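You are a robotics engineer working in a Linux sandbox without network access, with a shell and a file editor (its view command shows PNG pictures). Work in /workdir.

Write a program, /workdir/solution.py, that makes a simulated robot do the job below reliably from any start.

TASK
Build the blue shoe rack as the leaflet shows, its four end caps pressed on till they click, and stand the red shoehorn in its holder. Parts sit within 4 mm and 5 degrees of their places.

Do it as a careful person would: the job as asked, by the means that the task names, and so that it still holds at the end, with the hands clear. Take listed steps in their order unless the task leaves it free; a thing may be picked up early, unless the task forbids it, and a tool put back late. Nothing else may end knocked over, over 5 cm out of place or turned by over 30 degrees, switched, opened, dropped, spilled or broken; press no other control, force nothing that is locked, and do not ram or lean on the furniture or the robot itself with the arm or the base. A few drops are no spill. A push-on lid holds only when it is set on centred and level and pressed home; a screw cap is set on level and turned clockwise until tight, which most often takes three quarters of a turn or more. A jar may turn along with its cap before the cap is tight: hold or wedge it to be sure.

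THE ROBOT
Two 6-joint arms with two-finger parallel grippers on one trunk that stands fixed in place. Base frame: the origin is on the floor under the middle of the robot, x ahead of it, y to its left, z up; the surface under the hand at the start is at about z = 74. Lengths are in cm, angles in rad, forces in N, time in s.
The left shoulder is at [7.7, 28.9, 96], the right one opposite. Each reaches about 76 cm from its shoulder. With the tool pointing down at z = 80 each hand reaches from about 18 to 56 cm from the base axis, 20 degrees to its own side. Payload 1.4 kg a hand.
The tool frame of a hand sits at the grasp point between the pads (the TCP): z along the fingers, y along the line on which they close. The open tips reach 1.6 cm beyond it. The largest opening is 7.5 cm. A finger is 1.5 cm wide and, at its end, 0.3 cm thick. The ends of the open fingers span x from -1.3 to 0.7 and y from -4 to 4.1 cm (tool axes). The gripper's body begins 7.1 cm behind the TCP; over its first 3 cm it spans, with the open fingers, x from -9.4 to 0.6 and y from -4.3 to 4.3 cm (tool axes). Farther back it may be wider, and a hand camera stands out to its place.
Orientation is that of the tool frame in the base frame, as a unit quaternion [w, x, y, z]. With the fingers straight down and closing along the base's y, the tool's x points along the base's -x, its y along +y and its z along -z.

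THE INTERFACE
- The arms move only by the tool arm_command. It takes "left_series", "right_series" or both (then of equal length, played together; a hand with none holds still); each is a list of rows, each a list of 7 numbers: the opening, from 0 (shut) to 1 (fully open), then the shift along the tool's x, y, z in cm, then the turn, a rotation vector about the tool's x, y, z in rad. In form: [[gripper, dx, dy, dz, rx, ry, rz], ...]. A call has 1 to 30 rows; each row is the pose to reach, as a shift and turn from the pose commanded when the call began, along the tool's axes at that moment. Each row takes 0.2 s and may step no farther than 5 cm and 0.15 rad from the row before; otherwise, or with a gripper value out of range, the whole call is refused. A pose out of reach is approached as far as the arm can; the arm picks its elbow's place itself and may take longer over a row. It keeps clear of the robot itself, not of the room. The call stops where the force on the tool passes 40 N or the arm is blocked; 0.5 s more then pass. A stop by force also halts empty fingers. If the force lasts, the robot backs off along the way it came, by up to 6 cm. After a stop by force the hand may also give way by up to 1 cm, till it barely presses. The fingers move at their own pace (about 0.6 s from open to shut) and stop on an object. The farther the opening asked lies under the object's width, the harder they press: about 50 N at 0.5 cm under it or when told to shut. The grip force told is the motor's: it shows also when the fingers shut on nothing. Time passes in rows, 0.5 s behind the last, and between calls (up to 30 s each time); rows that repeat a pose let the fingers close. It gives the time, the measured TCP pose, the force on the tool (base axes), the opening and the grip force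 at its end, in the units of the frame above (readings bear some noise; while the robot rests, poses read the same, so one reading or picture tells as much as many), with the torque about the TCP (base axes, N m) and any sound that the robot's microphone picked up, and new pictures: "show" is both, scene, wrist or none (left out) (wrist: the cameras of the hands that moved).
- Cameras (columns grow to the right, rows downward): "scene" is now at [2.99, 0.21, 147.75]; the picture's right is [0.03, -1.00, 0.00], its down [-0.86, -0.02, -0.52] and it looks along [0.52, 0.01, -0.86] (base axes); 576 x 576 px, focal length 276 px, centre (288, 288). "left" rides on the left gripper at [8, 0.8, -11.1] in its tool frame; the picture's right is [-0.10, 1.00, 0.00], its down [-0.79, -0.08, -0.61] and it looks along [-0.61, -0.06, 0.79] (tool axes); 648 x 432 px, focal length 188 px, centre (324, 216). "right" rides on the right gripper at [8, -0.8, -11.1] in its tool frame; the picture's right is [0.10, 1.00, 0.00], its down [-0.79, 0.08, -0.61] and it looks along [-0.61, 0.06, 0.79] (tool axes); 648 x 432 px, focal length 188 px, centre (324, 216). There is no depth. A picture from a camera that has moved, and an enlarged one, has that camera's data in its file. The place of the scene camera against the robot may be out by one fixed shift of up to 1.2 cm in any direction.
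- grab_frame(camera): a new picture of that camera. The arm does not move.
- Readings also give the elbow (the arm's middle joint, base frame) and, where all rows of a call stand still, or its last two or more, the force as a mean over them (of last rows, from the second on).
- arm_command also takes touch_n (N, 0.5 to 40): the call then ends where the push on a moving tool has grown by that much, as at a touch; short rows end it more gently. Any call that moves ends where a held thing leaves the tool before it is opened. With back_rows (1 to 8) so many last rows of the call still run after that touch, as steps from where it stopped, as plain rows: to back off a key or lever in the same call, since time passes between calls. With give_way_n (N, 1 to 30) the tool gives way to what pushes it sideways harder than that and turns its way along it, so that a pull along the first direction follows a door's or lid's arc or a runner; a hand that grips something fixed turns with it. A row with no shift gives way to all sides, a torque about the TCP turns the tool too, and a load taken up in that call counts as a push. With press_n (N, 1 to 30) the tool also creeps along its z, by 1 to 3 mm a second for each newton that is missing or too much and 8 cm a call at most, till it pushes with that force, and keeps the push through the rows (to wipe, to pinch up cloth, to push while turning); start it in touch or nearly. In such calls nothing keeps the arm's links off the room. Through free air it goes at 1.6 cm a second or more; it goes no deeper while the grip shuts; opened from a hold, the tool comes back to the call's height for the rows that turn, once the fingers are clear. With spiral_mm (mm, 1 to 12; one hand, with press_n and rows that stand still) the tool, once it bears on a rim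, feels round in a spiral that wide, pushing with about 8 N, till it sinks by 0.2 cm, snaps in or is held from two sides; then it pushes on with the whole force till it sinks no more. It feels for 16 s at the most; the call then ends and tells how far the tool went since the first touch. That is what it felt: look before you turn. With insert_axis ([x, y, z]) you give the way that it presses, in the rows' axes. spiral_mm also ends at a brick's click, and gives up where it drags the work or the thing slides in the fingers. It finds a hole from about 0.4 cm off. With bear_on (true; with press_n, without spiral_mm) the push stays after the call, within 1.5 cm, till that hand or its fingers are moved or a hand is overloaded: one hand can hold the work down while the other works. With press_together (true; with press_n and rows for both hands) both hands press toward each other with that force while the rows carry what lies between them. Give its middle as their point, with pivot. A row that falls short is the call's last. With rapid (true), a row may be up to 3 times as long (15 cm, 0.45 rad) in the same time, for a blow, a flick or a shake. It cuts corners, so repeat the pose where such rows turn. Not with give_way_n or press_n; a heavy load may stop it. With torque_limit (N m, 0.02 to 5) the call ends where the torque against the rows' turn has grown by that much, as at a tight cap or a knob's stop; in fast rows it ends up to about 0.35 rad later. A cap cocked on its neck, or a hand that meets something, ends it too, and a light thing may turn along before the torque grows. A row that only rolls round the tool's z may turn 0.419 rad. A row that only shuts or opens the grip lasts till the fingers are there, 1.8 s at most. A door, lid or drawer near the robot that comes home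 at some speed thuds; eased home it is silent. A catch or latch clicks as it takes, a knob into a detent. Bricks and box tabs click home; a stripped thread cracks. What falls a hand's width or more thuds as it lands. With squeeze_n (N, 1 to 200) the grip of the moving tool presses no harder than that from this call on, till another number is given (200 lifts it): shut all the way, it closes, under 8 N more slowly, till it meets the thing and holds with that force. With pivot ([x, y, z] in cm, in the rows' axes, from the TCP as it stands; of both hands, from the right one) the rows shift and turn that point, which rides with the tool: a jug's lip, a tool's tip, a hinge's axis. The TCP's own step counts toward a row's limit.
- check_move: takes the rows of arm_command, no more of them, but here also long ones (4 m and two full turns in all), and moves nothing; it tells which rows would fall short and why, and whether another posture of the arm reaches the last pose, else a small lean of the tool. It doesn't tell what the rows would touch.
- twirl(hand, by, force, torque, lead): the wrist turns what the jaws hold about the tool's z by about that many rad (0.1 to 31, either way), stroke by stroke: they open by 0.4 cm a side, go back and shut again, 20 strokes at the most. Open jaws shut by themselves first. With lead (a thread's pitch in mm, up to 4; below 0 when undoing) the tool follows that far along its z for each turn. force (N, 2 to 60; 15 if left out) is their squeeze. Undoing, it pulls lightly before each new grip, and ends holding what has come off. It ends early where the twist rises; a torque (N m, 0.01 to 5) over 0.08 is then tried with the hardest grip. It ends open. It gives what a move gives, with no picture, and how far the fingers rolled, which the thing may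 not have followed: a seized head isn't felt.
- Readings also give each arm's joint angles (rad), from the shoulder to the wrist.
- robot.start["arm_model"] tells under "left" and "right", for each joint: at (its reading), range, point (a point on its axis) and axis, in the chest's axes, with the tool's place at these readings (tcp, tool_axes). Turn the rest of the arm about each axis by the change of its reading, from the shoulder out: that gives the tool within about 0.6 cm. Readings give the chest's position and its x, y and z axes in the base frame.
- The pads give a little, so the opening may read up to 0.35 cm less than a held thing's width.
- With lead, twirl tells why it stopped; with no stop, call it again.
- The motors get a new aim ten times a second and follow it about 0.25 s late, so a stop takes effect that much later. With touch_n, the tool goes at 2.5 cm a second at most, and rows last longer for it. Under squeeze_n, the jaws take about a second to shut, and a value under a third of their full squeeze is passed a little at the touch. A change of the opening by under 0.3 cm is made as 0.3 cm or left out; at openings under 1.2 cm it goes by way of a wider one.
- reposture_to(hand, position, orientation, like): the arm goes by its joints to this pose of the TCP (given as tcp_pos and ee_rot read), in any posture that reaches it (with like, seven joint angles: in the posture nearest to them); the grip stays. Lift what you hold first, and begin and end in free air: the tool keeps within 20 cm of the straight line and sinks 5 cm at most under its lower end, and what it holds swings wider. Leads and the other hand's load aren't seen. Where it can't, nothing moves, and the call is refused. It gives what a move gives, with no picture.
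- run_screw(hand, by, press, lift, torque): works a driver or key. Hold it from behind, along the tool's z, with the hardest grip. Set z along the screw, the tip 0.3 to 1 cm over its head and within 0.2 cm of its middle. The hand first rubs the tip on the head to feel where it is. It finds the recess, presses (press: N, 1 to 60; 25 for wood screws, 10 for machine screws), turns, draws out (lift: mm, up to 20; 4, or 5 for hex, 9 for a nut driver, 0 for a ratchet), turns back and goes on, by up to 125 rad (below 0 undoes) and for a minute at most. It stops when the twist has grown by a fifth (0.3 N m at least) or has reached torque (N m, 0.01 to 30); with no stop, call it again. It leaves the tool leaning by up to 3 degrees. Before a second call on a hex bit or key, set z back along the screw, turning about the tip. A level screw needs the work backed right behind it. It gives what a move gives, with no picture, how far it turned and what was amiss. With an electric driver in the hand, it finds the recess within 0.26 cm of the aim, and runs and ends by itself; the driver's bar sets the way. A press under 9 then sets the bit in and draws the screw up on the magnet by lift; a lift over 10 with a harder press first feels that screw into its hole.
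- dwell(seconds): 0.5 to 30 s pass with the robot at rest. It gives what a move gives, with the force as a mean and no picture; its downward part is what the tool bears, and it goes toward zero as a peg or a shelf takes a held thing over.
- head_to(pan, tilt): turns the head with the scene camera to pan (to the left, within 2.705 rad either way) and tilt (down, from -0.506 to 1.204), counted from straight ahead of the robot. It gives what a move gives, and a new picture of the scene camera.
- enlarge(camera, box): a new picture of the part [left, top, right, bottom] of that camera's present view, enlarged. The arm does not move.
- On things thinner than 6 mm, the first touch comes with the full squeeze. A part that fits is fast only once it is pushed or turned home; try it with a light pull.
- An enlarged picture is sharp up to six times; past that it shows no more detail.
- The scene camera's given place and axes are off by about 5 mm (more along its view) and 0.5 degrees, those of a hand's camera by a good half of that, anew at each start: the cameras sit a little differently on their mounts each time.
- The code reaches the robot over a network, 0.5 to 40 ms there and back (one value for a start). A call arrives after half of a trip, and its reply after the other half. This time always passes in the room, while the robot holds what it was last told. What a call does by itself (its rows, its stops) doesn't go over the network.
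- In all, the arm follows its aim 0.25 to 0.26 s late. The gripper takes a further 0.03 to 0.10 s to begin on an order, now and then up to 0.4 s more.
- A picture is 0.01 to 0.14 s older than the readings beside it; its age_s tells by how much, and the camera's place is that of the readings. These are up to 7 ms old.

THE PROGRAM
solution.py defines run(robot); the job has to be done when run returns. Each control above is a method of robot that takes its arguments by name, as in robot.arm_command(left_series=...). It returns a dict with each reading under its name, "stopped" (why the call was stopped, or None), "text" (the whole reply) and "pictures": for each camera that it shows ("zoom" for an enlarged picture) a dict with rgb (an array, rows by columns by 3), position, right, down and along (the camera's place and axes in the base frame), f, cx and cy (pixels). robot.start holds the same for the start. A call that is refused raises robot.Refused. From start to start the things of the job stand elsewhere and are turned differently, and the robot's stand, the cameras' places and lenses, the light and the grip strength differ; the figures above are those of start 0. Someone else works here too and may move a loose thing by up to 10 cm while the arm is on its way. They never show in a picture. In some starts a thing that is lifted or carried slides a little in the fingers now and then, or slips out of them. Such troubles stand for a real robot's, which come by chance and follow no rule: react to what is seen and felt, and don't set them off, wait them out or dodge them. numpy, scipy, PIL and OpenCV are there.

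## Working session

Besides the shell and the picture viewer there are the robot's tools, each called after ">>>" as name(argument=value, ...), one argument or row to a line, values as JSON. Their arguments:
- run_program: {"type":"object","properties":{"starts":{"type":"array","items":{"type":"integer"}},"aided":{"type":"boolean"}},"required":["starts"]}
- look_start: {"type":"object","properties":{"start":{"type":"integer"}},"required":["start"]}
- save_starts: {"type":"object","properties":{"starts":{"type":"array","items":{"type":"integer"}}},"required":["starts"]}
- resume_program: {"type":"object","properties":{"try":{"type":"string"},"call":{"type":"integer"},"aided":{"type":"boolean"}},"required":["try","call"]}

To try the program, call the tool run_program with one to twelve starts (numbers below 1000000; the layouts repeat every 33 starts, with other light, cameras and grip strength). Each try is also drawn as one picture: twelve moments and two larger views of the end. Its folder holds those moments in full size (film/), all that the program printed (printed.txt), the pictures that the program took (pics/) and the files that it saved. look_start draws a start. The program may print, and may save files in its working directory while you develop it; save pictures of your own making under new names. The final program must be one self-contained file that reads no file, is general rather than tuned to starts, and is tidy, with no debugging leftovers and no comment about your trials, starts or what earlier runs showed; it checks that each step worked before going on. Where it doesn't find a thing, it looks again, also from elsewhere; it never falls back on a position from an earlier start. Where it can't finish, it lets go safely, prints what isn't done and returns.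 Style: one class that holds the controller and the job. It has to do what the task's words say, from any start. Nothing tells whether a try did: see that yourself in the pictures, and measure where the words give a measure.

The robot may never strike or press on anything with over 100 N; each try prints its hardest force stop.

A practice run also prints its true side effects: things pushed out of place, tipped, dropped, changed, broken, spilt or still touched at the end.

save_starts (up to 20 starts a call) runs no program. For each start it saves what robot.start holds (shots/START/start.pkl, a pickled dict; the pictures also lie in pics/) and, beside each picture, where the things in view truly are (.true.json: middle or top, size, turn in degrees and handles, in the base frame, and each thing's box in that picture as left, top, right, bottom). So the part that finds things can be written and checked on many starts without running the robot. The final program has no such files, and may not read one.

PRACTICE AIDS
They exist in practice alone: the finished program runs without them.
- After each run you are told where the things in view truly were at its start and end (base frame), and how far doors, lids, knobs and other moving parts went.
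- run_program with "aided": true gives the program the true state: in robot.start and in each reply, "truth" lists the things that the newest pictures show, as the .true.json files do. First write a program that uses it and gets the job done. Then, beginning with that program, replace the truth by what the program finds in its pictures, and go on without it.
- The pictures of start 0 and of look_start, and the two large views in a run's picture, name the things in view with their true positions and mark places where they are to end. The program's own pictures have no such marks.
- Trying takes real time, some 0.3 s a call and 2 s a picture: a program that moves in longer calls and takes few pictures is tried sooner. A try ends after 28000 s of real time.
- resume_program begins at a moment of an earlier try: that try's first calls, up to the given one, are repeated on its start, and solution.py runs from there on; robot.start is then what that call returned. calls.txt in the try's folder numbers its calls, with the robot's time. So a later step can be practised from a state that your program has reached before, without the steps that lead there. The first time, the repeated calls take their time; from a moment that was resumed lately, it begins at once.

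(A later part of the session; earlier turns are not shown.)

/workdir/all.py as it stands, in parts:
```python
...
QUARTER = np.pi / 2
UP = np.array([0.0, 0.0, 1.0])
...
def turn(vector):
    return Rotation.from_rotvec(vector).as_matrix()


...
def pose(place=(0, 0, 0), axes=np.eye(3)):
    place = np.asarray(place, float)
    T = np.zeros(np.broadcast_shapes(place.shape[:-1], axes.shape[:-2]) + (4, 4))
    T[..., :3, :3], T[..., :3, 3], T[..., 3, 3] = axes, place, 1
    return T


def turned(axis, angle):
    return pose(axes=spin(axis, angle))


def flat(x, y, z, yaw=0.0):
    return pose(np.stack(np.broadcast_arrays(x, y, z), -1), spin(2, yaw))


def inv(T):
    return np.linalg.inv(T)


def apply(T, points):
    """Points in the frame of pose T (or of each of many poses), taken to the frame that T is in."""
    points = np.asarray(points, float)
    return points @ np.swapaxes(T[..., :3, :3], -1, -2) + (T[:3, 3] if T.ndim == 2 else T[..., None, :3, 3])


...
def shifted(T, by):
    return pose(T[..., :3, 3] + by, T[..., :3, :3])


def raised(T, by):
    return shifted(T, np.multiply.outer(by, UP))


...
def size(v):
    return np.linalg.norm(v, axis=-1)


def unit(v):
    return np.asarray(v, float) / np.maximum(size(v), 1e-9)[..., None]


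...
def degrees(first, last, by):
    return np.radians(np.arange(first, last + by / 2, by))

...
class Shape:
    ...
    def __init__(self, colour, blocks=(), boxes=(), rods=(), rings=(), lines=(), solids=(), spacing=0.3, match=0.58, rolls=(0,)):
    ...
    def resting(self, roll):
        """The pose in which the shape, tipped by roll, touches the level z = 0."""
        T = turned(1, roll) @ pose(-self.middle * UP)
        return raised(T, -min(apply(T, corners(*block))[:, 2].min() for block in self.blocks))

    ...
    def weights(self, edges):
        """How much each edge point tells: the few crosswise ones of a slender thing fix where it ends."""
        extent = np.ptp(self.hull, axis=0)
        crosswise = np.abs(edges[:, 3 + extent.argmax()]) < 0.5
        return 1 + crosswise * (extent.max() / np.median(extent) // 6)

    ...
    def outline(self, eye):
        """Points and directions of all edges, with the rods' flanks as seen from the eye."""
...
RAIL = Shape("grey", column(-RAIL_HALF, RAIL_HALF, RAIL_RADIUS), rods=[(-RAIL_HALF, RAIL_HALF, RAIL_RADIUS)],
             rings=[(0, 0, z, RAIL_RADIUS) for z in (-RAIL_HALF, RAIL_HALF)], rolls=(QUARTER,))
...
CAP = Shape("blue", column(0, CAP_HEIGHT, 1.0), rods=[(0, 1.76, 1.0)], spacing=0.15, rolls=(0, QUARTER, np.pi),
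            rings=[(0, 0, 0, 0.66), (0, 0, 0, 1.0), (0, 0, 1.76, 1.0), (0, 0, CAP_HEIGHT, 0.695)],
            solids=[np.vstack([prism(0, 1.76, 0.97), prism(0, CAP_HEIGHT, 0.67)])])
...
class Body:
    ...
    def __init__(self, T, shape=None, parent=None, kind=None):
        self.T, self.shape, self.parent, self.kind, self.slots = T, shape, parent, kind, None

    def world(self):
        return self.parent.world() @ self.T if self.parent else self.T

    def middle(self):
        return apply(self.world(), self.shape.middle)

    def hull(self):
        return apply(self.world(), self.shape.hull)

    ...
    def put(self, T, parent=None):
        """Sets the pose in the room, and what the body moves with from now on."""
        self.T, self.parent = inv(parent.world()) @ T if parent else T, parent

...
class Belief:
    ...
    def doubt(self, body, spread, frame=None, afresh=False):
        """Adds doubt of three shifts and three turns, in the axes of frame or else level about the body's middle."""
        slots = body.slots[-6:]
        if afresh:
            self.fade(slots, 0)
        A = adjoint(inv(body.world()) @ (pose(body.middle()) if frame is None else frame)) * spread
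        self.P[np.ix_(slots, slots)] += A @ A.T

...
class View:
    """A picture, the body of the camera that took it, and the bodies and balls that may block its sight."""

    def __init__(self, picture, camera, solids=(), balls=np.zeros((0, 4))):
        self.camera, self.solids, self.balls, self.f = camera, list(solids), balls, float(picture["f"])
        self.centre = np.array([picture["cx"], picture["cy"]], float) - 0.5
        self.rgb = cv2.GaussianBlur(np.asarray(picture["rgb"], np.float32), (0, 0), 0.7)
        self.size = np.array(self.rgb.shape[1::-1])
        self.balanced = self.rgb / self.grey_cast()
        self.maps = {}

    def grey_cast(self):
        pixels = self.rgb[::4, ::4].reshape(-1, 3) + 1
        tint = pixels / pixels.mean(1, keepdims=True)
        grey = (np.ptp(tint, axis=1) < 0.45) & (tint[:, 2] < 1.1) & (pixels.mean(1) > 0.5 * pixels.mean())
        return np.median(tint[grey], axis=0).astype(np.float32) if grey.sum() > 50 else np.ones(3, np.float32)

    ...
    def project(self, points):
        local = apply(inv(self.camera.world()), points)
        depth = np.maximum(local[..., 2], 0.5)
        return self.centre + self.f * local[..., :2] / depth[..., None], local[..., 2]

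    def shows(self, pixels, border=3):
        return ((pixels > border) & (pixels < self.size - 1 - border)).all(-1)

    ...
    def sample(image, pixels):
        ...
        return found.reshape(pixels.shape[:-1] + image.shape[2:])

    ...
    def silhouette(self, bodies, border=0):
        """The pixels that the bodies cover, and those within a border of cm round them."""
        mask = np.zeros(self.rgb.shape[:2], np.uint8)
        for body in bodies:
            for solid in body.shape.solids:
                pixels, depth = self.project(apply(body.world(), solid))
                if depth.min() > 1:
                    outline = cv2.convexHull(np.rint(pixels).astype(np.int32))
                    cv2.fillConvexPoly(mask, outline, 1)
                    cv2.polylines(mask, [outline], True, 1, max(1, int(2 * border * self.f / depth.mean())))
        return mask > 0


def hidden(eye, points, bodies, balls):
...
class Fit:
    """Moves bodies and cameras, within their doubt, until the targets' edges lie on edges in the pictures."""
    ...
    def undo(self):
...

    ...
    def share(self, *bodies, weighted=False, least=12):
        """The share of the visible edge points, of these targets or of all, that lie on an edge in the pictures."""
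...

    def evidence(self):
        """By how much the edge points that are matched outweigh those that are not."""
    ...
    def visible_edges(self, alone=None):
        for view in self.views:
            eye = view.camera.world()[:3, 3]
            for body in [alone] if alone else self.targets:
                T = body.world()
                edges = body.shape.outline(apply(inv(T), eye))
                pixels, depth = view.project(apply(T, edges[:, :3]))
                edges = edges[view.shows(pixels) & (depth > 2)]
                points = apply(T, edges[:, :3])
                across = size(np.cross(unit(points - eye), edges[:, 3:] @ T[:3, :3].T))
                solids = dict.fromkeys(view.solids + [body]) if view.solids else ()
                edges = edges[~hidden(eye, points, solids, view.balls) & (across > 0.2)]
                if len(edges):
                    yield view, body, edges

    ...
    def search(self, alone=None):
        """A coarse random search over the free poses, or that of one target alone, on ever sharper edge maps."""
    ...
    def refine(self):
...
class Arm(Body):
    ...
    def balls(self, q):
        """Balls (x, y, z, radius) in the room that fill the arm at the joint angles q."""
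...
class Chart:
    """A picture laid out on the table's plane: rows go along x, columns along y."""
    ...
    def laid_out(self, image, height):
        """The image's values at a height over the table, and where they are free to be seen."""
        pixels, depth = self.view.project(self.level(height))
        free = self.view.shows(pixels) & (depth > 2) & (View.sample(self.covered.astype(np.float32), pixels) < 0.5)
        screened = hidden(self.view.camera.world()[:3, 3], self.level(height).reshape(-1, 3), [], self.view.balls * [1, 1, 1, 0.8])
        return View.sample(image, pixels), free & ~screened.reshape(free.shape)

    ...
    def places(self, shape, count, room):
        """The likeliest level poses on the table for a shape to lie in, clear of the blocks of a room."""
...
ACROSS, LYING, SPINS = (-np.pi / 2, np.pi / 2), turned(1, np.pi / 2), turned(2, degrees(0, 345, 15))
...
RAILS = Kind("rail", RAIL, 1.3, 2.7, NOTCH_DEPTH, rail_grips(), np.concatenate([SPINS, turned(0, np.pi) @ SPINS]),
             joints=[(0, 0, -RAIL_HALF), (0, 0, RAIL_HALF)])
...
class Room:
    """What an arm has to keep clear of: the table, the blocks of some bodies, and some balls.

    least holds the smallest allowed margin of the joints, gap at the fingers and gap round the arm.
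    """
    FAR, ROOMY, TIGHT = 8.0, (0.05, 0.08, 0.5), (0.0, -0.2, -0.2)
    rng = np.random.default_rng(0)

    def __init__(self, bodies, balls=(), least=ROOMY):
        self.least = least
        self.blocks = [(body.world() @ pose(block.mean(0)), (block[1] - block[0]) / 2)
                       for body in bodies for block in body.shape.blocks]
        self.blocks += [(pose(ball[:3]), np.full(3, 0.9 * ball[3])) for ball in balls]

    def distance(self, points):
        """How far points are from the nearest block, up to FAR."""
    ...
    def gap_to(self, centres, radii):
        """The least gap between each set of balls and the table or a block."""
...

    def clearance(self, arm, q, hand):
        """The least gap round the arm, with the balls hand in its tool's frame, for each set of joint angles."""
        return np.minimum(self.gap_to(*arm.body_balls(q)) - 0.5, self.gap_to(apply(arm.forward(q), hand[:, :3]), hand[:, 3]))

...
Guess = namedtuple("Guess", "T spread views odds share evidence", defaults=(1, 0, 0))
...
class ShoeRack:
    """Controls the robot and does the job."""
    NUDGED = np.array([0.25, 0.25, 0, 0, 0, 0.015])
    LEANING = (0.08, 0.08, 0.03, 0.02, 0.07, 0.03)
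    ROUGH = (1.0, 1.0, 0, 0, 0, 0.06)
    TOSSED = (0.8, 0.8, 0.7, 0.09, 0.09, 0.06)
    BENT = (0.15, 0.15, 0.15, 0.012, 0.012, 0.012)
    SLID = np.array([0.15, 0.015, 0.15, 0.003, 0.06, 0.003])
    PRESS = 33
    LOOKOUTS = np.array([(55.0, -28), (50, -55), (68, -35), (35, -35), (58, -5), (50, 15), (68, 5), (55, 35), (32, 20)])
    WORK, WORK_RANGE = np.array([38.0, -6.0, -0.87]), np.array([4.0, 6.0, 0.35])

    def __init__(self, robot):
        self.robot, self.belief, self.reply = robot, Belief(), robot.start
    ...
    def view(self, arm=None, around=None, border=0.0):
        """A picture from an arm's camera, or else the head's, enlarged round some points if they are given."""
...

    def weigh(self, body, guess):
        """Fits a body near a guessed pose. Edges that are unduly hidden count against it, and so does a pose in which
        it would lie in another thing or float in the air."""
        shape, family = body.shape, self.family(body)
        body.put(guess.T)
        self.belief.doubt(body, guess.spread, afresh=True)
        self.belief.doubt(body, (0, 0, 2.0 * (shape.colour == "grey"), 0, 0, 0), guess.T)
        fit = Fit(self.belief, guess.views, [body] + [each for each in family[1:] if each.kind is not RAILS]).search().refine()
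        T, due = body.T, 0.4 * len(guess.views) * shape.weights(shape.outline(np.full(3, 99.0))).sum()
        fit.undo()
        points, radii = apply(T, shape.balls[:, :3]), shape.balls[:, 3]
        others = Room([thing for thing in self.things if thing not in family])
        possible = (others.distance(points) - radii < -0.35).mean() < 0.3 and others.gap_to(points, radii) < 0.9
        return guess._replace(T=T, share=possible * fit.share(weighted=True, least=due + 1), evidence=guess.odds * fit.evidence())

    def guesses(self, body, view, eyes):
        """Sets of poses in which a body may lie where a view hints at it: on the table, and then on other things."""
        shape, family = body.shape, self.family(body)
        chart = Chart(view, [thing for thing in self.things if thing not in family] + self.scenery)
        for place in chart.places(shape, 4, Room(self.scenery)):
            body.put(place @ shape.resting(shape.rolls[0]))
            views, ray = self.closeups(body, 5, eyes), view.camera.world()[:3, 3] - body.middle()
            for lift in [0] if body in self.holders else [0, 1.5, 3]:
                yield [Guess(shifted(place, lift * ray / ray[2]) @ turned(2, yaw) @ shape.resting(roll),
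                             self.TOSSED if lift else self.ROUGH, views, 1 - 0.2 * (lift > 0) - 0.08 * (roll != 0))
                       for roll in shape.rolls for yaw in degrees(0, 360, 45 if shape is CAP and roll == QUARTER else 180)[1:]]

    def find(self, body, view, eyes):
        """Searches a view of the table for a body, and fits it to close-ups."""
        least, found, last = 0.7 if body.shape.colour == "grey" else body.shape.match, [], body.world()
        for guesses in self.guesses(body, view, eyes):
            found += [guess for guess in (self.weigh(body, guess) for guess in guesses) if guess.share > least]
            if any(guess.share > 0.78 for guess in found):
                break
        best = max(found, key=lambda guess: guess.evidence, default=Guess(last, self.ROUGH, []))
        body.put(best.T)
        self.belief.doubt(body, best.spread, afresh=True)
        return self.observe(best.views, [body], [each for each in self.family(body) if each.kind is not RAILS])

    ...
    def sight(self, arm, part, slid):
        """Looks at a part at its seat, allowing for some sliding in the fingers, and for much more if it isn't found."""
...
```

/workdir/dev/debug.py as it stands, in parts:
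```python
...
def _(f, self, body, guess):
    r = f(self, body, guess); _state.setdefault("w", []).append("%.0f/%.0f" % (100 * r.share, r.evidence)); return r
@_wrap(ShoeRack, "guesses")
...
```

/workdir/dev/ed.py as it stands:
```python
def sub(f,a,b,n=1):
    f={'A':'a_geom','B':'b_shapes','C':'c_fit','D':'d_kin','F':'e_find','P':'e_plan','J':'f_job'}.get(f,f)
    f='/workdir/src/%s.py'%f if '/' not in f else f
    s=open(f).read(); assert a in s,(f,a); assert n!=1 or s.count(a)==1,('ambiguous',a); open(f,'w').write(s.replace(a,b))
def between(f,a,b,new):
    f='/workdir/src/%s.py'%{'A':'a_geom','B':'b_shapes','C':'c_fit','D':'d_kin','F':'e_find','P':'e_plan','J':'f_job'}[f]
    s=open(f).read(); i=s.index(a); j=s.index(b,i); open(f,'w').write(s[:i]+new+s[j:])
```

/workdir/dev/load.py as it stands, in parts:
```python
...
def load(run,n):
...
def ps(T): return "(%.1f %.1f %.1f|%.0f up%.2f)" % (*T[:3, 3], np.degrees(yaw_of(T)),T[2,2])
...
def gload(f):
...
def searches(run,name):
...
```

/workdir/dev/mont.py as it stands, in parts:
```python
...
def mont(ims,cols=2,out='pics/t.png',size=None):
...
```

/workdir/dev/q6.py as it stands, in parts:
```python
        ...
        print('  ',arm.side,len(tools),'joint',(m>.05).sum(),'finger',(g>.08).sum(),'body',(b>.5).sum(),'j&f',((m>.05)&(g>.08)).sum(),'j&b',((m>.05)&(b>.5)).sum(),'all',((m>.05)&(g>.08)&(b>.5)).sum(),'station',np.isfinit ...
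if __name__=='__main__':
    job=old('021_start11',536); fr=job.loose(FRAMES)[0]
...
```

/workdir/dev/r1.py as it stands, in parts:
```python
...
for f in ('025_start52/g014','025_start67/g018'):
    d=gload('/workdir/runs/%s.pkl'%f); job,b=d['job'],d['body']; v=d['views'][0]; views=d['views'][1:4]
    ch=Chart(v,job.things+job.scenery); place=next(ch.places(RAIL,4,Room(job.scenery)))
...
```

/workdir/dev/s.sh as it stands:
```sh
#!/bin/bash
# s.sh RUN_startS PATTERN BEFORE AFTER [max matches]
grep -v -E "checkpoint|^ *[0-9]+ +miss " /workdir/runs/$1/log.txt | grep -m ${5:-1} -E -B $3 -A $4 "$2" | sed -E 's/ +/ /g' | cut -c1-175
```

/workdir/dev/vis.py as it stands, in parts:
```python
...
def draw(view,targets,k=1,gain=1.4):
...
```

```bash
cd /workdir && dev/s.sh 025_start44 "FORCED DROP" 2 45 | grep -v "cmd " | cut -c1-150
```

```text
 267 insert left rail(0.0 2.0 2.9|0) c131
 267 path left 2.2 3 to (39.0 -2.5 80.8|h-54 t10 l-0) gaps [2.06 2. ]
 269 FORCED DROP 4.7 RAIL(41.8 30.2 81.2|-80)
 273 lose RAIL(41.7 30.3 81.2|-91) c134
 275 fingers 2.7 -> 2.72 F [0.7 0.7 0.1]
 275 !! Setback the rail slipped out of the fingers
 275 !! Setback the rail slipped out of the fingers
 275 review c135
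 275 path left 2.2 2 to (27.2 30.1 111.9|h-26 t43 l14) gaps [2.5 2.5]
 282 obs#34 OK FOOT 0.92/1385 moved 0.03 
 282 obs#35 OK TRAY 0.69/911 moved 0.05 
 282 obs#36 OK STAND 0.98/259 moved 0.02 
 282 obs#37 OK FRAME 0.96/436 moved 0.02 | FRAME err [0.01 0.04 0. ]
 282 obs#38 OK FRAME 0.96/369 moved 0.05 | FRAME err [0.1 0.21 0. ]
 282 obs#39 OK CAP 0.93/174 moved 0.00 
 282 obs#40 OK CAP 0.90/173 moved 0.00 
 282 obs#41 OK CAP 0.99/173 moved 0.00 
 282 obs#42 OK CAP 0.91/172 moved 0.00 
 282 inspect c146
 282 INSPECT 3 FO 0.92 RA 0.77
 282 scan None c149
 282 obs#43 FAIL RAIL 0.44/434 TRAY 0.76/2087 moved 0.00 | RAIL err [ 0.19 1.27 -0.8 ]
 282 obs#44 FAIL RAIL 0.27/577 FOOT 0.94/2979 moved 0.00 | RAIL err [-3.35 -2.25 0.05]
 282 guesses RAIL (42.4 30.8 74.7|-12) 2 49/-6 60/29
 282 guesses RAIL (41.6 30.2 76.2|-12) 2 0/6 51/-12
 282 guesses RAIL (40.8 29.5 77.7|-12) 2 50/-16 58/12
 282 guesses RAIL (52.8 28.4 74.7|-12) 2 53/40 38/17
 282 guesses RAIL (51.8 27.8 76.2|-12) 2 44/-21 0/2
 282 guesses RAIL (50.8 27.2 77.7|-12) 2 0/-13 0/35
 282 guesses RAIL (35.6 33.6 74.7|-21) 2 54/-3 56/11
 282 guesses RAIL (34.9 32.9 76.2|-21) 2 49/-17 50/-15
 282 guesses RAIL (34.3 32.2 77.7|-21) 2 0/31 49/-17
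 282 guesses RAIL (31.6 33.2 74.7|-12) 1 61/9 53/-4
 282 guesses RAIL (31.0 32.5 76.2|-12) 1 57/4 0/7
 282 guesses RAIL (30.4 31.8 77.7|-12) 1 62/12 60/9
 282 search g010
 282 obs none RAIL(39.1 -2.5 77.0|-54)
 282 find RAIL(39.1 -2.5 77.0|-54) => False
 282 scan right c163
 282 obs#46 OK FOOT 0.94/1149 TRAY 0.72/747 STAND 0.95/293 moved 0.06 
 282 obs#47 FAIL RAIL 0.39/466 TRAY 0.76/2099 moved 0.00 | RAIL err [ 0.26 1.2 -0.8 ]
 282 obs#48 FAIL RAIL 0.26/577 FOOT 0.93/2984 moved 0.00 | RAIL err [-3.35 -2.25 0.05]
 282 guesses RAIL (44.0 -1.6 74.7|-54) 1 89/48 89/48
 282 search g011
 282 obs#49 OK RAIL 0.94/100 moved 0.01 | RAIL err [ 1.74 -0.74 -2.25]
 282 find RAIL(44.1 -1.0 74.6|-54) => True
 282 fit_part rail(0.0 2.0 2.9|0) c171
```

```bash
cd /workdir/dev && cat vis.py && cat > r4.py <<'E'
from load import *
for f in searches('025*','RAIL'):
    if int(f[-7:-4])>22: continue
    d=pickle.load(open(f,'rb'))
    job=d['job']; 
    known=[b.middle() for b in job['things'] if b.shape is RAIL]
    seen={}
    for t in d['truth']:
        if 'rail' in t['name'] and 'comb' not in t['name'] and 'tray' not in t['name']: seen.setdefault(t['name'],t)
    stray=[t for t in seen.values() if min(size(np.array(t['centre'])-k) for k in known)>1.3]
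    print(f[14:],len(d['views']),[ (t['name'],t['centre'],t.get('turned'),t.get('size')) for t in stray][:3])
E
python3 r4.py 2>&1 | cut -c1-260 | head -50
```

```text
import sys,pickle,glob,time,json; sys.path.insert(0,'/workdir/dev')
from mont import mont
exec(compile(''.join(open(f).read() for f in sorted(glob.glob('/workdir/src/[a-z]_*.py'))),'all.py','exec'))
open('/workdir/all.py','w').write(''.join(open(f).read() for f in sorted(glob.glob('/workdir/src/[a-z]_*.py'))))
np.set_printoptions(precision=3, suppress=True, linewidth=170)
def camT(p): return pose(p['position'],Rotation.from_matrix(np.stack([p['right'],p['down'],p['along']],1)).as_matrix())
def handT(r,h):
    q=r[h+'_ee_rot']; return pose(r[h+'_tcp_pos'],Rotation.from_quat([*q[1:],q[0]]).as_matrix())
def draw(view,targets,k=1,gain=1.4):
    im=np.clip(view.rgb*gain,0,255).astype(np.uint8); im=cv2.resize(im,None,fx=k,fy=k,interpolation=cv2.INTER_CUBIC)
    F=Fit.__new__(Fit); F.views,F.targets=[view],targets
    for v,b,e in F.visible_edges():
        px=view.project(apply(b.world(),e[:,:3]))[0]
        for u in (px+.5)*k-.5: cv2.circle(im,(int(u[0]*16),int(u[1]*16)),10,(255,255,0),-1,cv2.LINE_AA,4)
    return im
def deg(g): return np.r_[g[:3],np.degrees(g[3:])]
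025_start35/g017.pkl 3 [('steel rail', [51.1, 35.6, 76.5], None, [26.7, 1.3, 1.3])]
025_start37/g010.pkl 4 []
025_start39/g013.pkl 8 []
025_start39/g014.pkl 2 []
025_start39/g015.pkl 8 []
025_start39/g017.pkl 8 []
025_start39/g018.pkl 3 []
025_start39/g019.pkl 3 []
025_start39/g020.pkl 3 []
025_start42/g015.pkl 6 []
025_start44/g010.pkl 8 []
025_start44/g011.pkl 2 []
025_start45/g013.pkl 5 [('steel rail', [43.1, 49.5, 76.0], None, [26.7, 1.3, 1.3])]
025_start52/g012.pkl 11 []
025_start52/g014.pkl 6 []
025_start52/g015.pkl 11 []
025_start67/g016.pkl 10 []
025_start67/g017.pkl 2 []
025_start67/g018.pkl 11 []
025_start73/g010.pkl 7 []
025_start79/g014.pkl 12 []
025_start79/g015.pkl 2 []
```

```bash
cd /workdir/dev && cat > r4.py <<'E'
from load import *
for f in searches('02[345]*','RAIL'):
    d=pickle.load(open(f,'rb'))
    job=d['job']; 
    known=[b.middle() for b in job['things'] if b.shape is RAIL]
    seen={}
    for t in d['truth']:
        if t['name']=='steel rail': seen.setdefault(tuple(t['centre']),t)
    stray=[t for t in seen.values() if min(size((np.array(t['centre'])-k)*[1,1,3]) for k in known)>1.8]
    print(f[14:],len(d['views']),[ (t['centre'],{k:v for k,v in t.items() if k not in ('name','centre','size','box')}) for t in stray][:3])
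E
python3 r4.py 2>&1 | cut -c1-200 | head -60
```

```text
025_start35/g017.pkl 3 [([51.1, 35.6, 76.5], {'yaw': -3.0, 'tilt': 49, 'foot_top_z': [75.1, 77.8]})]
025_start37/g010.pkl 4 [([46.2, 17.9, 74.6], {'yaw': 2.0, 'tilt': 61, 'foot_top_z': [73.8, 75.5]})]
025_start39/g013.pkl 8 [([46.7, 36.8, 76.8], {'yaw': -7.0, 'tilt': 47, 'foot_top_z': [75.9, 77.8]})]
025_start39/g014.pkl 2 [([46.7, 36.8, 76.8], {'yaw': -7.0, 'tilt': 47, 'foot_top_z': [75.9, 77.8]})]
025_start39/g015.pkl 8 [([46.7, 36.8, 76.8], {'yaw': -7.0, 'tilt': 47, 'foot_top_z': [75.9, 77.8]})]
025_start39/g017.pkl 8 [([47.2, 36.8, 76.8], {'yaw': -5.0, 'tilt': 0, 'foot_top_z': [76.2, 77.5]}), ([47.4, 36.8, 78.1], {'yaw': -9.0, 'tilt': 0, 'foot_top_z': [77.5, 78.8]})]
025_start39/g018.pkl 3 [([35.5, -10.0, 93.0], {'yaw': -50.0, 'tilt': 54, 'foot_top_z': [92.1, 93.9]})]
025_start39/g019.pkl 3 [([35.5, -10.0, 93.0], {'yaw': -50.0, 'tilt': 54, 'foot_top_z': [92.1, 93.9]})]
025_start39/g020.pkl 3 [([35.5, -10.0, 93.0], {'yaw': -50.0, 'tilt': 54, 'foot_top_z': [92.1, 93.9]})]
025_start42/g015.pkl 6 [([49.7, 37.7, 76.7], {'yaw': -2.0, 'tilt': 2, 'foot_top_z': [75.7, 77.7]})]
025_start44/g010.pkl 8 [([41.9, 29.7, 76.8], {'yaw': -14.0, 'tilt': 0, 'foot_top_z': [76.2, 77.5]})]
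025_start44/g011.pkl 2 [([41.9, 29.7, 76.8], {'yaw': -14.0, 'tilt': 0, 'foot_top_z': [76.2, 77.5]})]
025_start45/g013.pkl 5 [([47.0, 31.8, 76.4], {'yaw': 2.0, 'tilt': 18, 'foot_top_z': [75.0, 77.8]})]
025_start52/g012.pkl 11 [([49.4, 29.0, 76.5], {'yaw': 1.0, 'tilt': 171, 'foot_top_z': [75.2, 77.8]})]
025_start52/g014.pkl 6 [([49.4, 28.9, 76.5], {'yaw': 2.0, 'tilt': 144, 'foot_top_z': [75.0, 78.0]}), ([49.9, 24.6, 76.8], {'yaw': 6.0, 'tilt': 0, 'foot_top_z': [76.2, 77.5]})]
025_start52/g015.pkl 11 [([49.4, 28.9, 76.5], {'yaw': 2.0, 'tilt': 144, 'foot_top_z': [75.0, 78.0]}), ([49.9, 24.6, 76.8], {'yaw': 6.0, 'tilt': 0, 'foot_top_z': [76.2, 77.5]})]
025_start67/g016.pkl 10 [([53.2, 19.1, 76.5], {'yaw': -11.0, 'tilt': 18, 'foot_top_z': [75.1, 77.9]})]
025_start67/g017.pkl 2 [([53.2, 19.1, 76.5], {'yaw': -11.0, 'tilt': 18, 'foot_top_z': [75.1, 77.9]})]
025_start67/g018.pkl 11 [([55.2, 26.2, 76.5], {'yaw': -13.0, 'tilt': 42, 'foot_top_z': [75.1, 77.9]}), ([53.2, 18.9, 76.5], {'yaw': -11.0, 'tilt': 18, 'foot_top_z': [75.1, 77.9]})]
025_start73/g010.pkl 7 [([53.5, 36.5, 76.5], {'yaw': -1.0, 'tilt': 144, 'foot_top_z': [75.0, 77.9]})]
025_start79/g014.pkl 12 [([50.8, 29.5, 76.4], {'yaw': -6.0, 'tilt': 72, 'foot_top_z': [75.1, 77.8]})]
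025_start79/g015.pkl 2 [([50.8, 29.5, 76.4], {'yaw': -6.0, 'tilt': 72, 'foot_top_z': [75.1, 77.8]})]
```

```bash
cd /workdir/dev && cat > r5.py <<'E'
from load import *
CASES={'025_start35/g017':([51.1, 35.6, 76.5],-3),'025_start37/g010':([46.2, 17.9, 74.6],2),'025_start39/g013':([46.7, 36.8, 76.8],-7),
'025_start42/g015':([49.7, 37.7, 76.7],-2),'025_start44/g010':([41.9, 29.7, 76.8],-14),'025_start45/g013':([47.0, 31.8, 76.4],2),
'025_start52/g012':([49.4, 29.0, 76.5],1),'025_start52/g014':([49.9, 24.6, 76.8],6),'025_start67/g016':([53.2, 19.1, 76.5],-11),
'025_start67/g018':([55.2, 26.2, 76.5],-13),'025_start73/g010':([53.5, 36.5, 76.5],-1),'025_start79/g014':([50.8, 29.5, 76.4],-6)}
if __name__=='__main__':
  ims=[]
  for f,(c,yaw) in CASES.items():
    d=gload('/workdir/runs/%s.pkl'%f); job,b=d['job'],d['body']
    tr=[t for t in d['truth'] if 'comb' in t['name'] or 'tray' in t['name'] or 'cradle' in t['name']]
    off=(job.tray.middle()-tr[0]['centre'])*[1,1,0] if tr else 0
    T=flat(*(np.array(c)+off),np.radians(yaw))@LYING; b.put(T)
    best={}
    for v in d['views'][1:]:
        px,dep=v.project(b.hull()); s=(v.shows(px)&(dep>2)).mean()-size(px.mean(0)-v.size/2)/1e4
        if s>0.45 and s>best.get(v.camera,(0,))[0]: best[v.camera]=(s,v)
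    views=[v for _,v in best.values()]
    res=[]
    for sl in (-0.055,0,0.055):
        b.put(T@turned(1,sl)); job.belief.doubt(b,(0.3,0.2,0.1,0.01,0.01,0.015),afresh=True)
        fit=Fit(job.belief,views,[b]).search().refine(); res.append((fit.evidence(),fit.share(weighted=True),b.T)); fit.undo()
    e,s,b.T=max(res,key=lambda r:r[0]); print(f,len(views),'%.0f %.2f'%(e,s),b.middle()-T[:3,3],'slope %.3f'%b.T[2,2], off, 'tray',ps(job.tray.T))
    if f[9:11] in sys.argv[1:]: ims+=[cv2.resize(draw(w,[b],1,1.3),(620,int(620*w.size[1]/w.size[0]))) for w in views[:2]]
  if ims: mont(ims,2)
E
python3 r5.py 44 79
```

```text
025_start35/g017 0 0 0.00 [0. 0. 0.] slope 0.055 0 tray (50.0 29.6 74.0|3 up1.00)
025_start37/g010 3 216 0.80 [ 0.256  0.106 -0.17 ] slope 0.004 0 tray (45.8 40.6 74.0|10 up1.00)
025_start39/g013 3 55 0.64 [-0.57  -0.258  0.039] slope -0.005 0 tray (46.2 37.1 74.0|174 up1.00)
025_start42/g015 3 185 0.80 [ 0.513 -0.347  0.002] slope 0.014 0 tray (49.1 33.5 74.0|5 up1.00)
025_start44/g010 3 83 0.68 [-0.249  0.013 -0.143] slope -0.002 0 tray (41.8 30.1 74.0|169 up1.00)
025_start45/g013 2 175 0.89 [ 0.716 -0.184 -0.012] slope -0.051 0 tray (45.4 38.3 74.0|-175 up1.00)
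025_start52/g012 3 263 0.86 [-0.359 -0.228 -0.063] slope 0.030 0 tray (47.9 33.9 74.0|5 up1.00)
025_start52/g014 3 265 0.86 [-0.154 -0.216  0.004] slope -0.002 0 tray (48.2 33.6 74.0|5 up1.00)
025_start67/g016 3 208 0.78 [-0.625 -0.274  0.054] slope 0.043 0 tray (53.3 26.8 74.0|-8 up1.00)
025_start67/g018 3 307 0.93 [-0.495 -0.274 -0.06 ] slope -0.042 0 tray (53.4 26.6 74.0|-8 up1.00)
025_start73/g010 2 40 0.63 [-0.685 -0.24  -0.068] slope 0.055 0 tray (53.0 36.0 74.0|-177 up1.00)
025_start79/g014 3 227 0.79 [ 0.129 -0.239 -0.019] slope -0.044 0 tray (49.8 32.8 74.0|-1 up1.00)
```

View /workdir/pics/t.png

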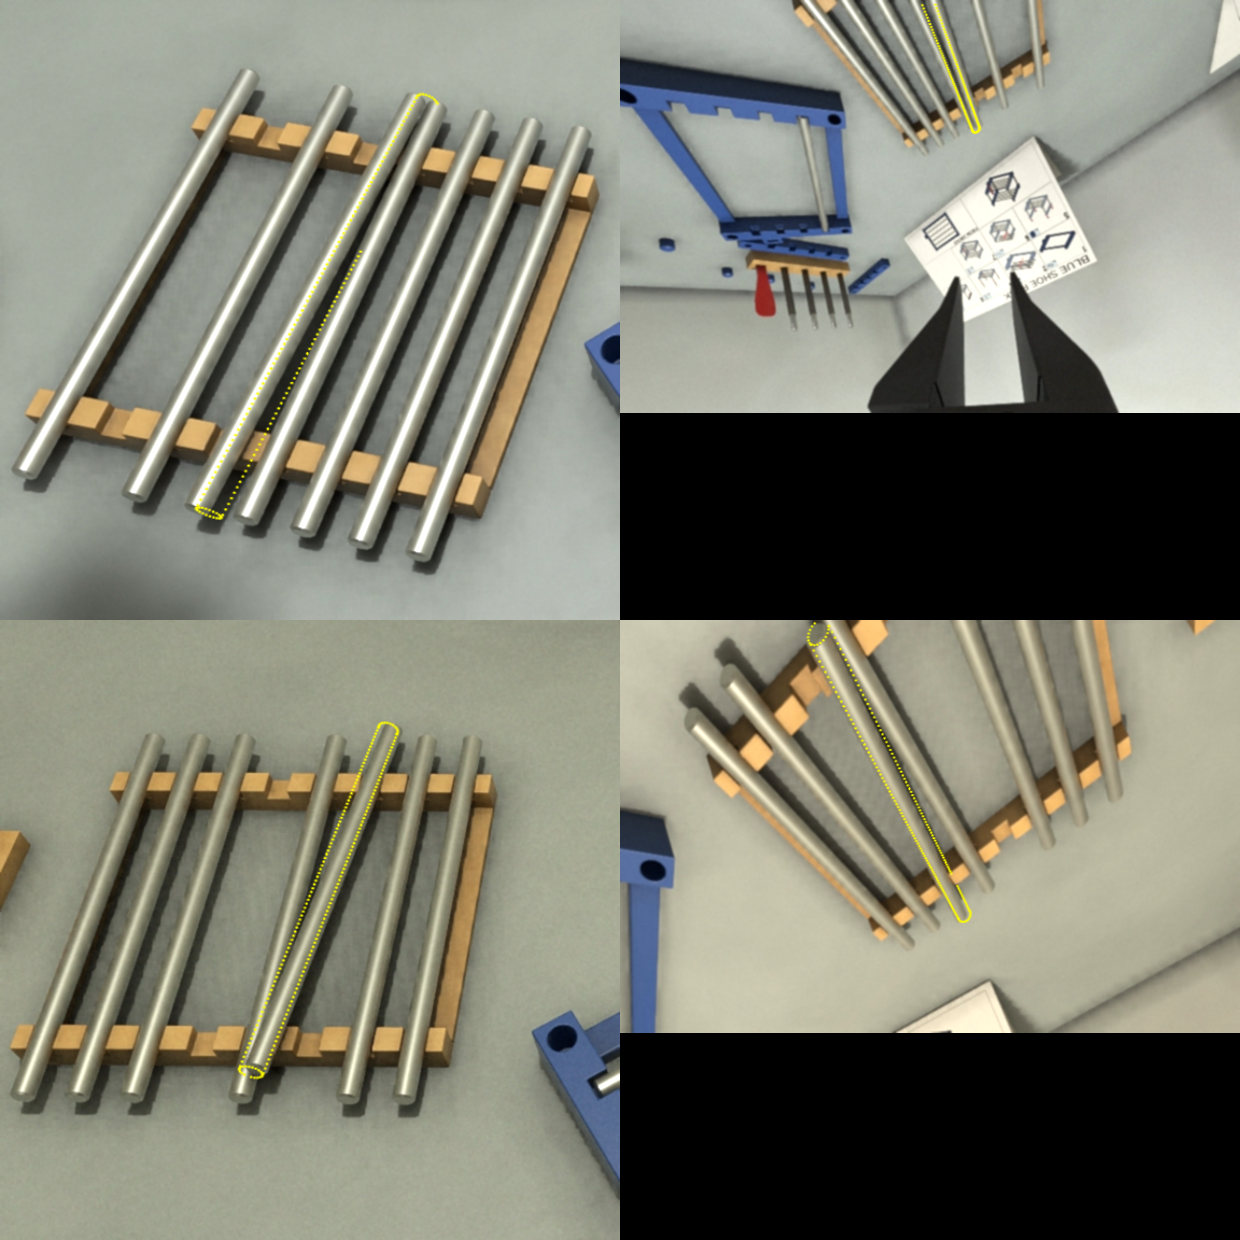

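```bash
cd /workdir/dev && cp -r ../src ../old/src_025 && cat > /tmp/e.py <<'E'
from ed import *
sub('C','''        self.balanced = self.rgb / self.grey_cast()
        self.maps = {}
''','''        self.balanced = self.rgb / self.grey_cast()
        self.maps, self.left_out = {}, self.silhouette([])
''')
sub('C','''        return mask > 0

''','''        return mask

''')
sub('C','''edges = edges[view.shows(pixels) & (depth > 2)]''','''edges = edges[view.shows(pixels) & (depth > 2) & (view.sample(view.left_out, pixels) == 0)]''')
sub('C','''    """A picture, the body of the camera that took it, and the bodies and balls that may block its sight."""
''','''    """A picture, the body of the camera that took it, and the bodies and balls that may block its sight.

    Fits pass over the pixels that are marked as left_out.
    """
''')
sub('F','''(View.sample(self.covered.astype(np.float32), pixels) < 0.5)''','''(View.sample(self.covered, pixels) == 0)''')
sub('P','''    least holds the smallest allowed margin of the joints, gap at the fingers and gap round the arm.
''','''    least holds the smallest allowed margin of the joints, gap at the fingers and gap round the arm.
    An exact room leaves the bodies' notches open.
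''')
sub('P','''    def __init__(self, bodies, balls=(), least=ROOMY):
        self.least = least
        self.blocks = [(body.world() @ pose(block.mean(0)), (block[1] - block[0]) / 2)
                       for body in bodies for block in body.shape.blocks]
''','''    def __init__(self, bodies, balls=(), least=ROOMY, exact=False):
        self.least = least
        self.blocks = [(body.world() @ pose(block.mean(0)), (block[1] - block[0]) / 2) for body in bodies
                       for block in (body.shape.boxes if exact and len(body.shape.boxes) else body.shape.blocks)]
''')
sub('P','''    def clearance(self, arm, q, hand):''','''    def bears(self, shape, T):
        """Whether a shape at the pose T has something under both its halves, and lies in no block."""
        gaps = self.gap_to(apply(T, shape.balls[:, None, :3]), shape.balls[:, None, 3])
        return gaps.min() > -0.55 and max(gaps[:len(gaps) // 2 + 1].min(), gaps[len(gaps) // 2:].min()) < 0.6

    def let_down(self, shape, T):
        """The pose in which a shape comes to lie on the blocks, on its way down to the pose T on the table."""
        points, lifts = apply(T, shape.balls[:, :3]), np.arange(0, 5, 0.1)[:, None]
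        heights = (lifts * (self.distance(points + lifts[..., None] * UP) < shape.balls[:, 3] - 0.2)).max(0)
        middle, along = pose(points.mean(0)), unit(points[-1] - points[0])
        lift, _, slope = min(((heights - slope * (points - points.mean(0)) @ along).max(), abs(slope), slope)
                             for slope in degrees(-20, 20, 1))
        return raised(middle @ pose(axes=turn(slope * np.cross(along, UP))) @ inv(middle) @ T, lift)

    def clearance(self, arm, q, hand):''')
between('J','    def weigh(self','    def find(self','''    def weigh(self, body, guess):
        """Fits a body near a guessed pose. Edges that are unduly hidden count against it, and so does a pose in which
        it would lie in another thing or float in the air."""
        shape, family = body.shape, self.family(body)
        body.put(guess.T)
        self.belief.doubt(body, guess.spread, afresh=True)
        fit = Fit(self.belief, guess.views, [body] + [each for each in family[1:] if each.kind is not RAILS]).search().refine()
        T, due = body.T, 0.4 * len(guess.views) * shape.weights(shape.outline(np.full(3, 99.0))).sum()
        fit.undo()
        possible = Room([thing for thing in self.things if thing not in family], exact=True).bears(shape, T)
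        return guess._replace(T=T, share=possible * fit.share(weighted=True, least=due + 1), evidence=guess.odds * fit.evidence())

    def guesses(self, body, view, eyes):
        """For each place where a view hints at a body, the poses in which it may lie there: on the table or on other things."""
        shape, others = body.shape, [thing for thing in self.things if thing not in self.family(body)]
        ground = Room(others, exact=True)
        for place in Chart(view, others + self.scenery).places(shape, 4, Room(self.scenery)):
            body.put(raised(place, 1) @ shape.resting(shape.rolls[0]))
            views, ray, guesses = self.closeups(body, 5, eyes), view.camera.world()[:3, 3] - body.middle(), []
            for each in views:
                each.left_out = each.silhouette([thing for thing in others if thing.shape is shape], 0.1)
            for roll, lift in itertools.product(shape.rolls, [0] if body in self.holders else np.arange(0, 4.5, 0.5)):
                for yaw in degrees(0, 360, 45 if shape is CAP and roll == QUARTER else 180)[1:]:
                    T = shifted(place, lift * (ray / ray[2] - UP)) @ turned(2, yaw) @ shape.resting(roll)
                    borne, odds = ground.let_down(shape, T), 1 - 0.08 * (roll != 0)
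                    if not lift:
                        guesses.append(Guess(T, self.ROUGH, views, odds))
                    elif abs(borne[2, 3] - T[2, 3] - lift) < min(0.9, lift - 0.1):
                        guesses.append(Guess(borne, self.TOSSED, views, 0.85 * odds))
            yield guesses

''')
sub('J','TOSSED = (0.8, 0.8, 0.7, 0.09, 0.09, 0.06)','TOSSED = (0.5, 0.5, 0.3, 0.03, 0.03, 0.03)')
E
python3 /tmp/e.py 2>&1 || (cd /workdir/dev && PYTHONPATH=. python3 /tmp/e.py)
cat > r6.py <<'E'
from r5 import *
def replay(f,verbose=True):
    d=gload(f); job=d['job']; vs=d['views']; body=d['body']
    def closeups(b,border,eyes):
        best={}
        for v in vs[1:]:
            px,dep=v.project(apply(b.world(),b.shape.balls[:,:3])); s=(v.shows(px)&(dep>2)).mean()-size(px.mean(0)-v.size/2)/1e4
            if s>0.4 and s>best.get(v.camera,(0,))[0]: best[v.camera]=(s,v)
        return [v for _,v in best.values()]
    job.closeups=closeups; res=[]
    def weigh(b,g):
        r=ShoeRack.weigh(job,b,g); res.append((g,r)); return r
    job.weigh=weigh
    t=time.time(); r=job.find(body,vs[0],[None]); return d,r,res,time.time()-t
if __name__=='__main__':
  for f,(c,yaw) in CASES.items():
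    if sys.argv[1:] and f[9:11] not in sys.argv[1:]: continue
    d,r,res,t=replay('/workdir/runs/%s.pkl'%f); b=d['body']
    print(f,r,'err',np.round(b.middle()-c,1),'yaw %.0f'%((np.degrees(np.arctan2(b.T[1,2],b.T[0,2]))-yaw+90)%180-90),len(res),*['%.0f/%.0f'%(100*r.share,r.evidence) for g,r in res[:12]],'%.0fs'%t)
    if sys.argv[1:]:
        for g,r in res: print('   ',np.round(g.T[:3,3]-c,1),'%.0f %.2f'%((np.degrees(np.arctan2(g.T[1,2],g.T[0,2]))-yaw+90)%180-90,g.T[2,2]),'->',np.round(r.T[:3,3]-c,1),'%.0f %.2f'%((np.degrees(np.arctan2(r.T[1,2],r.T[0,2]))-yaw+90)%180-90,r.T[2,2]),'%.0f/%.0f'%(100*r.share,r.evidence))
E
python3 r6.py
```

```text
Traceback (most recent call last):
  File "/tmp/e.py", line 1, in <module>
    from ed import *
ModuleNotFoundError: No module named 'ed'
025_start35/g017 False err [-17.9 -43.6  -1.8] yaw -48 32 0/3 0/3 0/32 0/53 0/32 0/29 0/-59 0/-15 0/-12 0/-45 0/-1 0/-12 3s
025_start37/g010 True err [0.2 0.2 0. ] yaw 0 10 69/116 81/208 41/-100 59/26 50/-33 54/-10 41/-97 56/5 44/-80 43/-83 4s
025_start39/g013 False err [-11.3   5.4   0.9] yaw 76 44 0/-7 0/5 0/26 64/53 0/-13 0/23 0/18 0/21 0/-3 0/5 0/-31 0/-5 8s
025_start42/g015 True err [ 0.9 -0.7 -0.1] yaw -0 20 0/1 0/31 0/6 0/24 0/35 0/-30 0/-45 0/42 0/29 0/23 0/30 0/18 5s
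025_start44/g010 False err [-11.5   2.1   0.9] yaw 2 46 0/41 0/49 0/43 0/43 0/39 0/28 0/2 0/35 0/24 0/27 60/17 67/43 8s
025_start45/g013 True err [ 1.2 -0.4 -0.1] yaw -1 10 0/5 0/-3 89/138 0/-5 0/40 0/58 0/45 0/44 81/104 0/60 2s
025_start52/g012 True err [-0.8 -0.7 -0.4] yaw -0 36 0/-15 0/-8 68/71 71/89 72/94 68/73 77/123 72/94 76/117 70/82 0/62 0/-4 11s
025_start52/g014 True err [-0.2 -0.4  0.1] yaw 0 34 0/-55 0/-39 0/-6 0/-4 0/-3 0/1 0/-7 0/4 0/-7 0/4 0/-24 0/-20 9s
025_start67/g016 True err [-0.9 -0.8 -0.3] yaw -0 30 0/-30 0/-27 0/-34 0/-9 0/-1 0/-19 59/29 73/126 68/88 64/60 0/-195 0/-164 9s
025_start67/g018 False err [-24.4 -35.   -1.8] yaw -38 40 0/-21 0/-28 0/14 0/31 0/-7 0/-6 0/4 0/-13 0/-8 0/-41 0/-11 0/2 11s
025_start73/g010 False err [-24.3 -41.7  -1.8] yaw -38 38 0/-7 0/30 0/54 0/48 0/49 0/52 0/52 0/52 0/31 0/27 0/32 0/52 6s
025_start79/g014 False err [3.4 0.  1.2] yaw 9 30 0/-16 0/-20 0/29 0/31 0/-7 0/-14 0/-191 0/-121 0/-128 0/-155 0/-166 0/-162 9s
```

```bash
cd /workdir/dev && python3 r6.py 79 | head -9; python3 r6.py 67 | sed -n '1,12p;32,44p'; python3 r6.py 73 | head -13
```

```text
025_start79/g014 False err [3.4 0.  1.2] yaw 9 30 0/-44 0/-12 0/-10 0/35 0/8 0/-1 0/-114 0/-155 0/-120 0/-145 0/-131 0/-111 9s
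    [-1.2  0.5 -1.8] -0 0.00 -> [-1.2  0.6 -1.8] -1 -0.00 0/-44
    [-1.2  0.5 -1.8] 0 0.00 -> [-1.2  0.5 -1.8] -2 0.00 0/-12
    [-2.2 -0.1  0.2] -0 -0.03 -> [-1.7 -0.1 -0.5] -1 -0.04 0/-10
    [-2.2 -0.1  0.2] 0 0.03 -> [-1.4 -0.1 -0.5] -1 0.03 0/35
    [-2.5 -0.3 -0.1] -0 -0.03 -> [-1.6 -0.  -0.5] -1 -0.03 0/8
    [-2.5 -0.3 -0.1] 0 0.03 -> [-1.6 -0.  -0.5] -1 0.03 0/-1
    [ 9.2 -1.1 -1.8] -3 0.00 -> [ 4.2 -0.3 -1.7] -5 -0.00 0/-114
    [ 9.2 -1.1 -1.8] -3 0.00 -> [ 9.3 -0.7 -1.7] -5 0.00 0/-155
025_start67/g016 True err [-1.1 -0.8 -0.3] yaw -0 30 0/-31 0/-29 62/50 0/-8 0/-22 74/136 65/70 0/-18 64/64 0/-19 0/-158 0/-180 7s
    [-0.4  0.1 -1.8] 2 0.00 -> [-0.9 -0.3 -1.9] 0 0.00 0/-31
    [-0.4  0.1 -1.8] 2 0.00 -> [-0.9 -0.2 -1.9] 1 -0.00 0/-29
    [-1.1 -0.2 -0.5] 2 0.02 -> [-1.2 -0.6 -0.4] -0 0.04 62/50
    [-1.1 -0.2 -0.5] 2 -0.02 -> [-1.1 -0.5 -0.6] -1 -0.07 0/-8
    [-1.4 -0.3 -0.4] 2 0.03 -> [-1.3 -0.6 -0.6] -1 0.08 0/-22
    [-1.4 -0.3 -0.4] 2 -0.03 -> [-1.  -0.7 -0.3] 0 -0.04 74/136
    [-1.7 -0.4 -0.1] 2 0.02 -> [-1.2 -0.7 -0.3] 0 0.04 65/70
    [-1.7 -0.4 -0.1] 2 -0.02 -> [-1.3 -0.6 -0.6] -1 -0.07 0/-18
    [-2.1 -0.5 -0. ] 2 0.00 -> [-1.4 -0.7 -0.3] 0 0.04 64/64
    [-2.1 -0.5 -0. ] 2 0.00 -> [-1.4 -0.6 -0.6] -1 -0.07 0/-19
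    [ 21.6 -77.9  -1.8] -28 0.00 -> [ 19.4 -74.5  -1.8] -28 -0.00 0/-158
025_start67/g018 False err [-24.4 -35.   -1.8] yaw -38 40 0/-18 0/-27 0/21 0/-1 0/-38 0/39 0/-1 0/-10 0/14 0/5 0/14 0/-1 9s
    [-0.4  0.6 -1.8] -2 0.00 -> [-0.7 -0.2 -1.8] -2 0.00 0/-18
    [-0.4  0.6 -1.8] -2 0.00 -> [-0.7 -0.3 -1.8] -1 -0.00 0/-27
    [-1.1  0.2 -0.1] -2 0.00 -> [-1.  -0.4 -0.9] -2 0.05 0/21
    [-1.1  0.2 -0.1] -2 0.00 -> [-1.2 -0.4 -0.6] -2 -0.02 0/-1
    [-1.4  0.1 -0.4] -2 -0.03 -> [-1.2 -0.5 -0.9] -2 0.03 0/-38
    [-1.4  0.1 -0.4] -2 0.03 -> [-1.1 -0.2 -0.8] -2 -0.05 0/39
    [-1.8 -0.1 -0.4] -2 -0.03 -> [-1.1 -0.5 -1. ] -2 0.05 0/-1
    [-1.8 -0.1 -0.4] -2 0.03 -> [-1.3 -0.5 -0.9] -2 -0.01 0/-10
    [-2.1 -0.3 -0. ] -2 0.00 -> [-1.4 -0.4 -0.5] -2 0.04 0/14
    [-2.1 -0.3 -0. ] -2 0.00 -> [-1.2 -0.5 -0.8] -2 -0.05 0/5
    [-2.4 -7.  -1.8] 4 0.00 -> [-2.7 -7.5 -1.8] 3 0.00 0/14
    [-2.4 -7.  -1.8] 4 0.00 -> [-2.7 -7.5 -1.8] 3 -0.00 0/-1
025_start73/g010 False err [-24.3 -41.7  -1.8] yaw -38 38 0/-7 0/-7 0/-44 0/44 0/59 0/52 0/55 0/29 0/26 0/24 0/41 0/59 6s
    [-16.3 -48.1  -1.8] -41 0.00 -> [-16.5 -45.2  -1.8] -41 0.00 0/-7
    [-16.3 -48.1  -1.8] -41 0.00 -> [-16.5 -45.2  -1.8] -41 0.00 0/-7
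    [-17.  -47.9   0.1] -41 0.16 -> [-17.2 -46.1   0.5] -39 0.15 0/-44
    [-17.  -47.9   0.1] -41 -0.16 -> [-17.4 -46.5  -0. ] -41 -0.00 0/44
    [-17.2 -47.8   0.1] -41 0.16 -> [-17.4 -46.5  -0. ] -41 0.00 0/59
    [-17.2 -47.8   0.1] -41 -0.16 -> [-17.5 -46.5  -0. ] -41 -0.00 0/52
    [-17.5 -47.7  -0. ] -41 0.14 -> [-17.5 -46.5  -0. ] -41 0.00 0/55
    [-17.5 -47.7  -0. ] -41 -0.14 -> [-17.3 -46.2  -0.5] -44 -0.07 0/29
    [ 0.1  1.1 -1.8] -2 0.00 -> [-0.5  0.5 -1.9] 0 0.00 0/26
    [ 0.1  1.1 -1.8] -2 0.00 -> [-0.5  0.5 -1.9] 0 -0.00 0/24
    [-0.6  0.6 -0. ] -2 0.00 -> [-1.6 -0.3 -0.1] 3 -0.07 0/41
    [-0.6  0.6 -0. ] -2 0.00 -> [-1.5 -0.3 -0.1] 3 0.06 0/59
```

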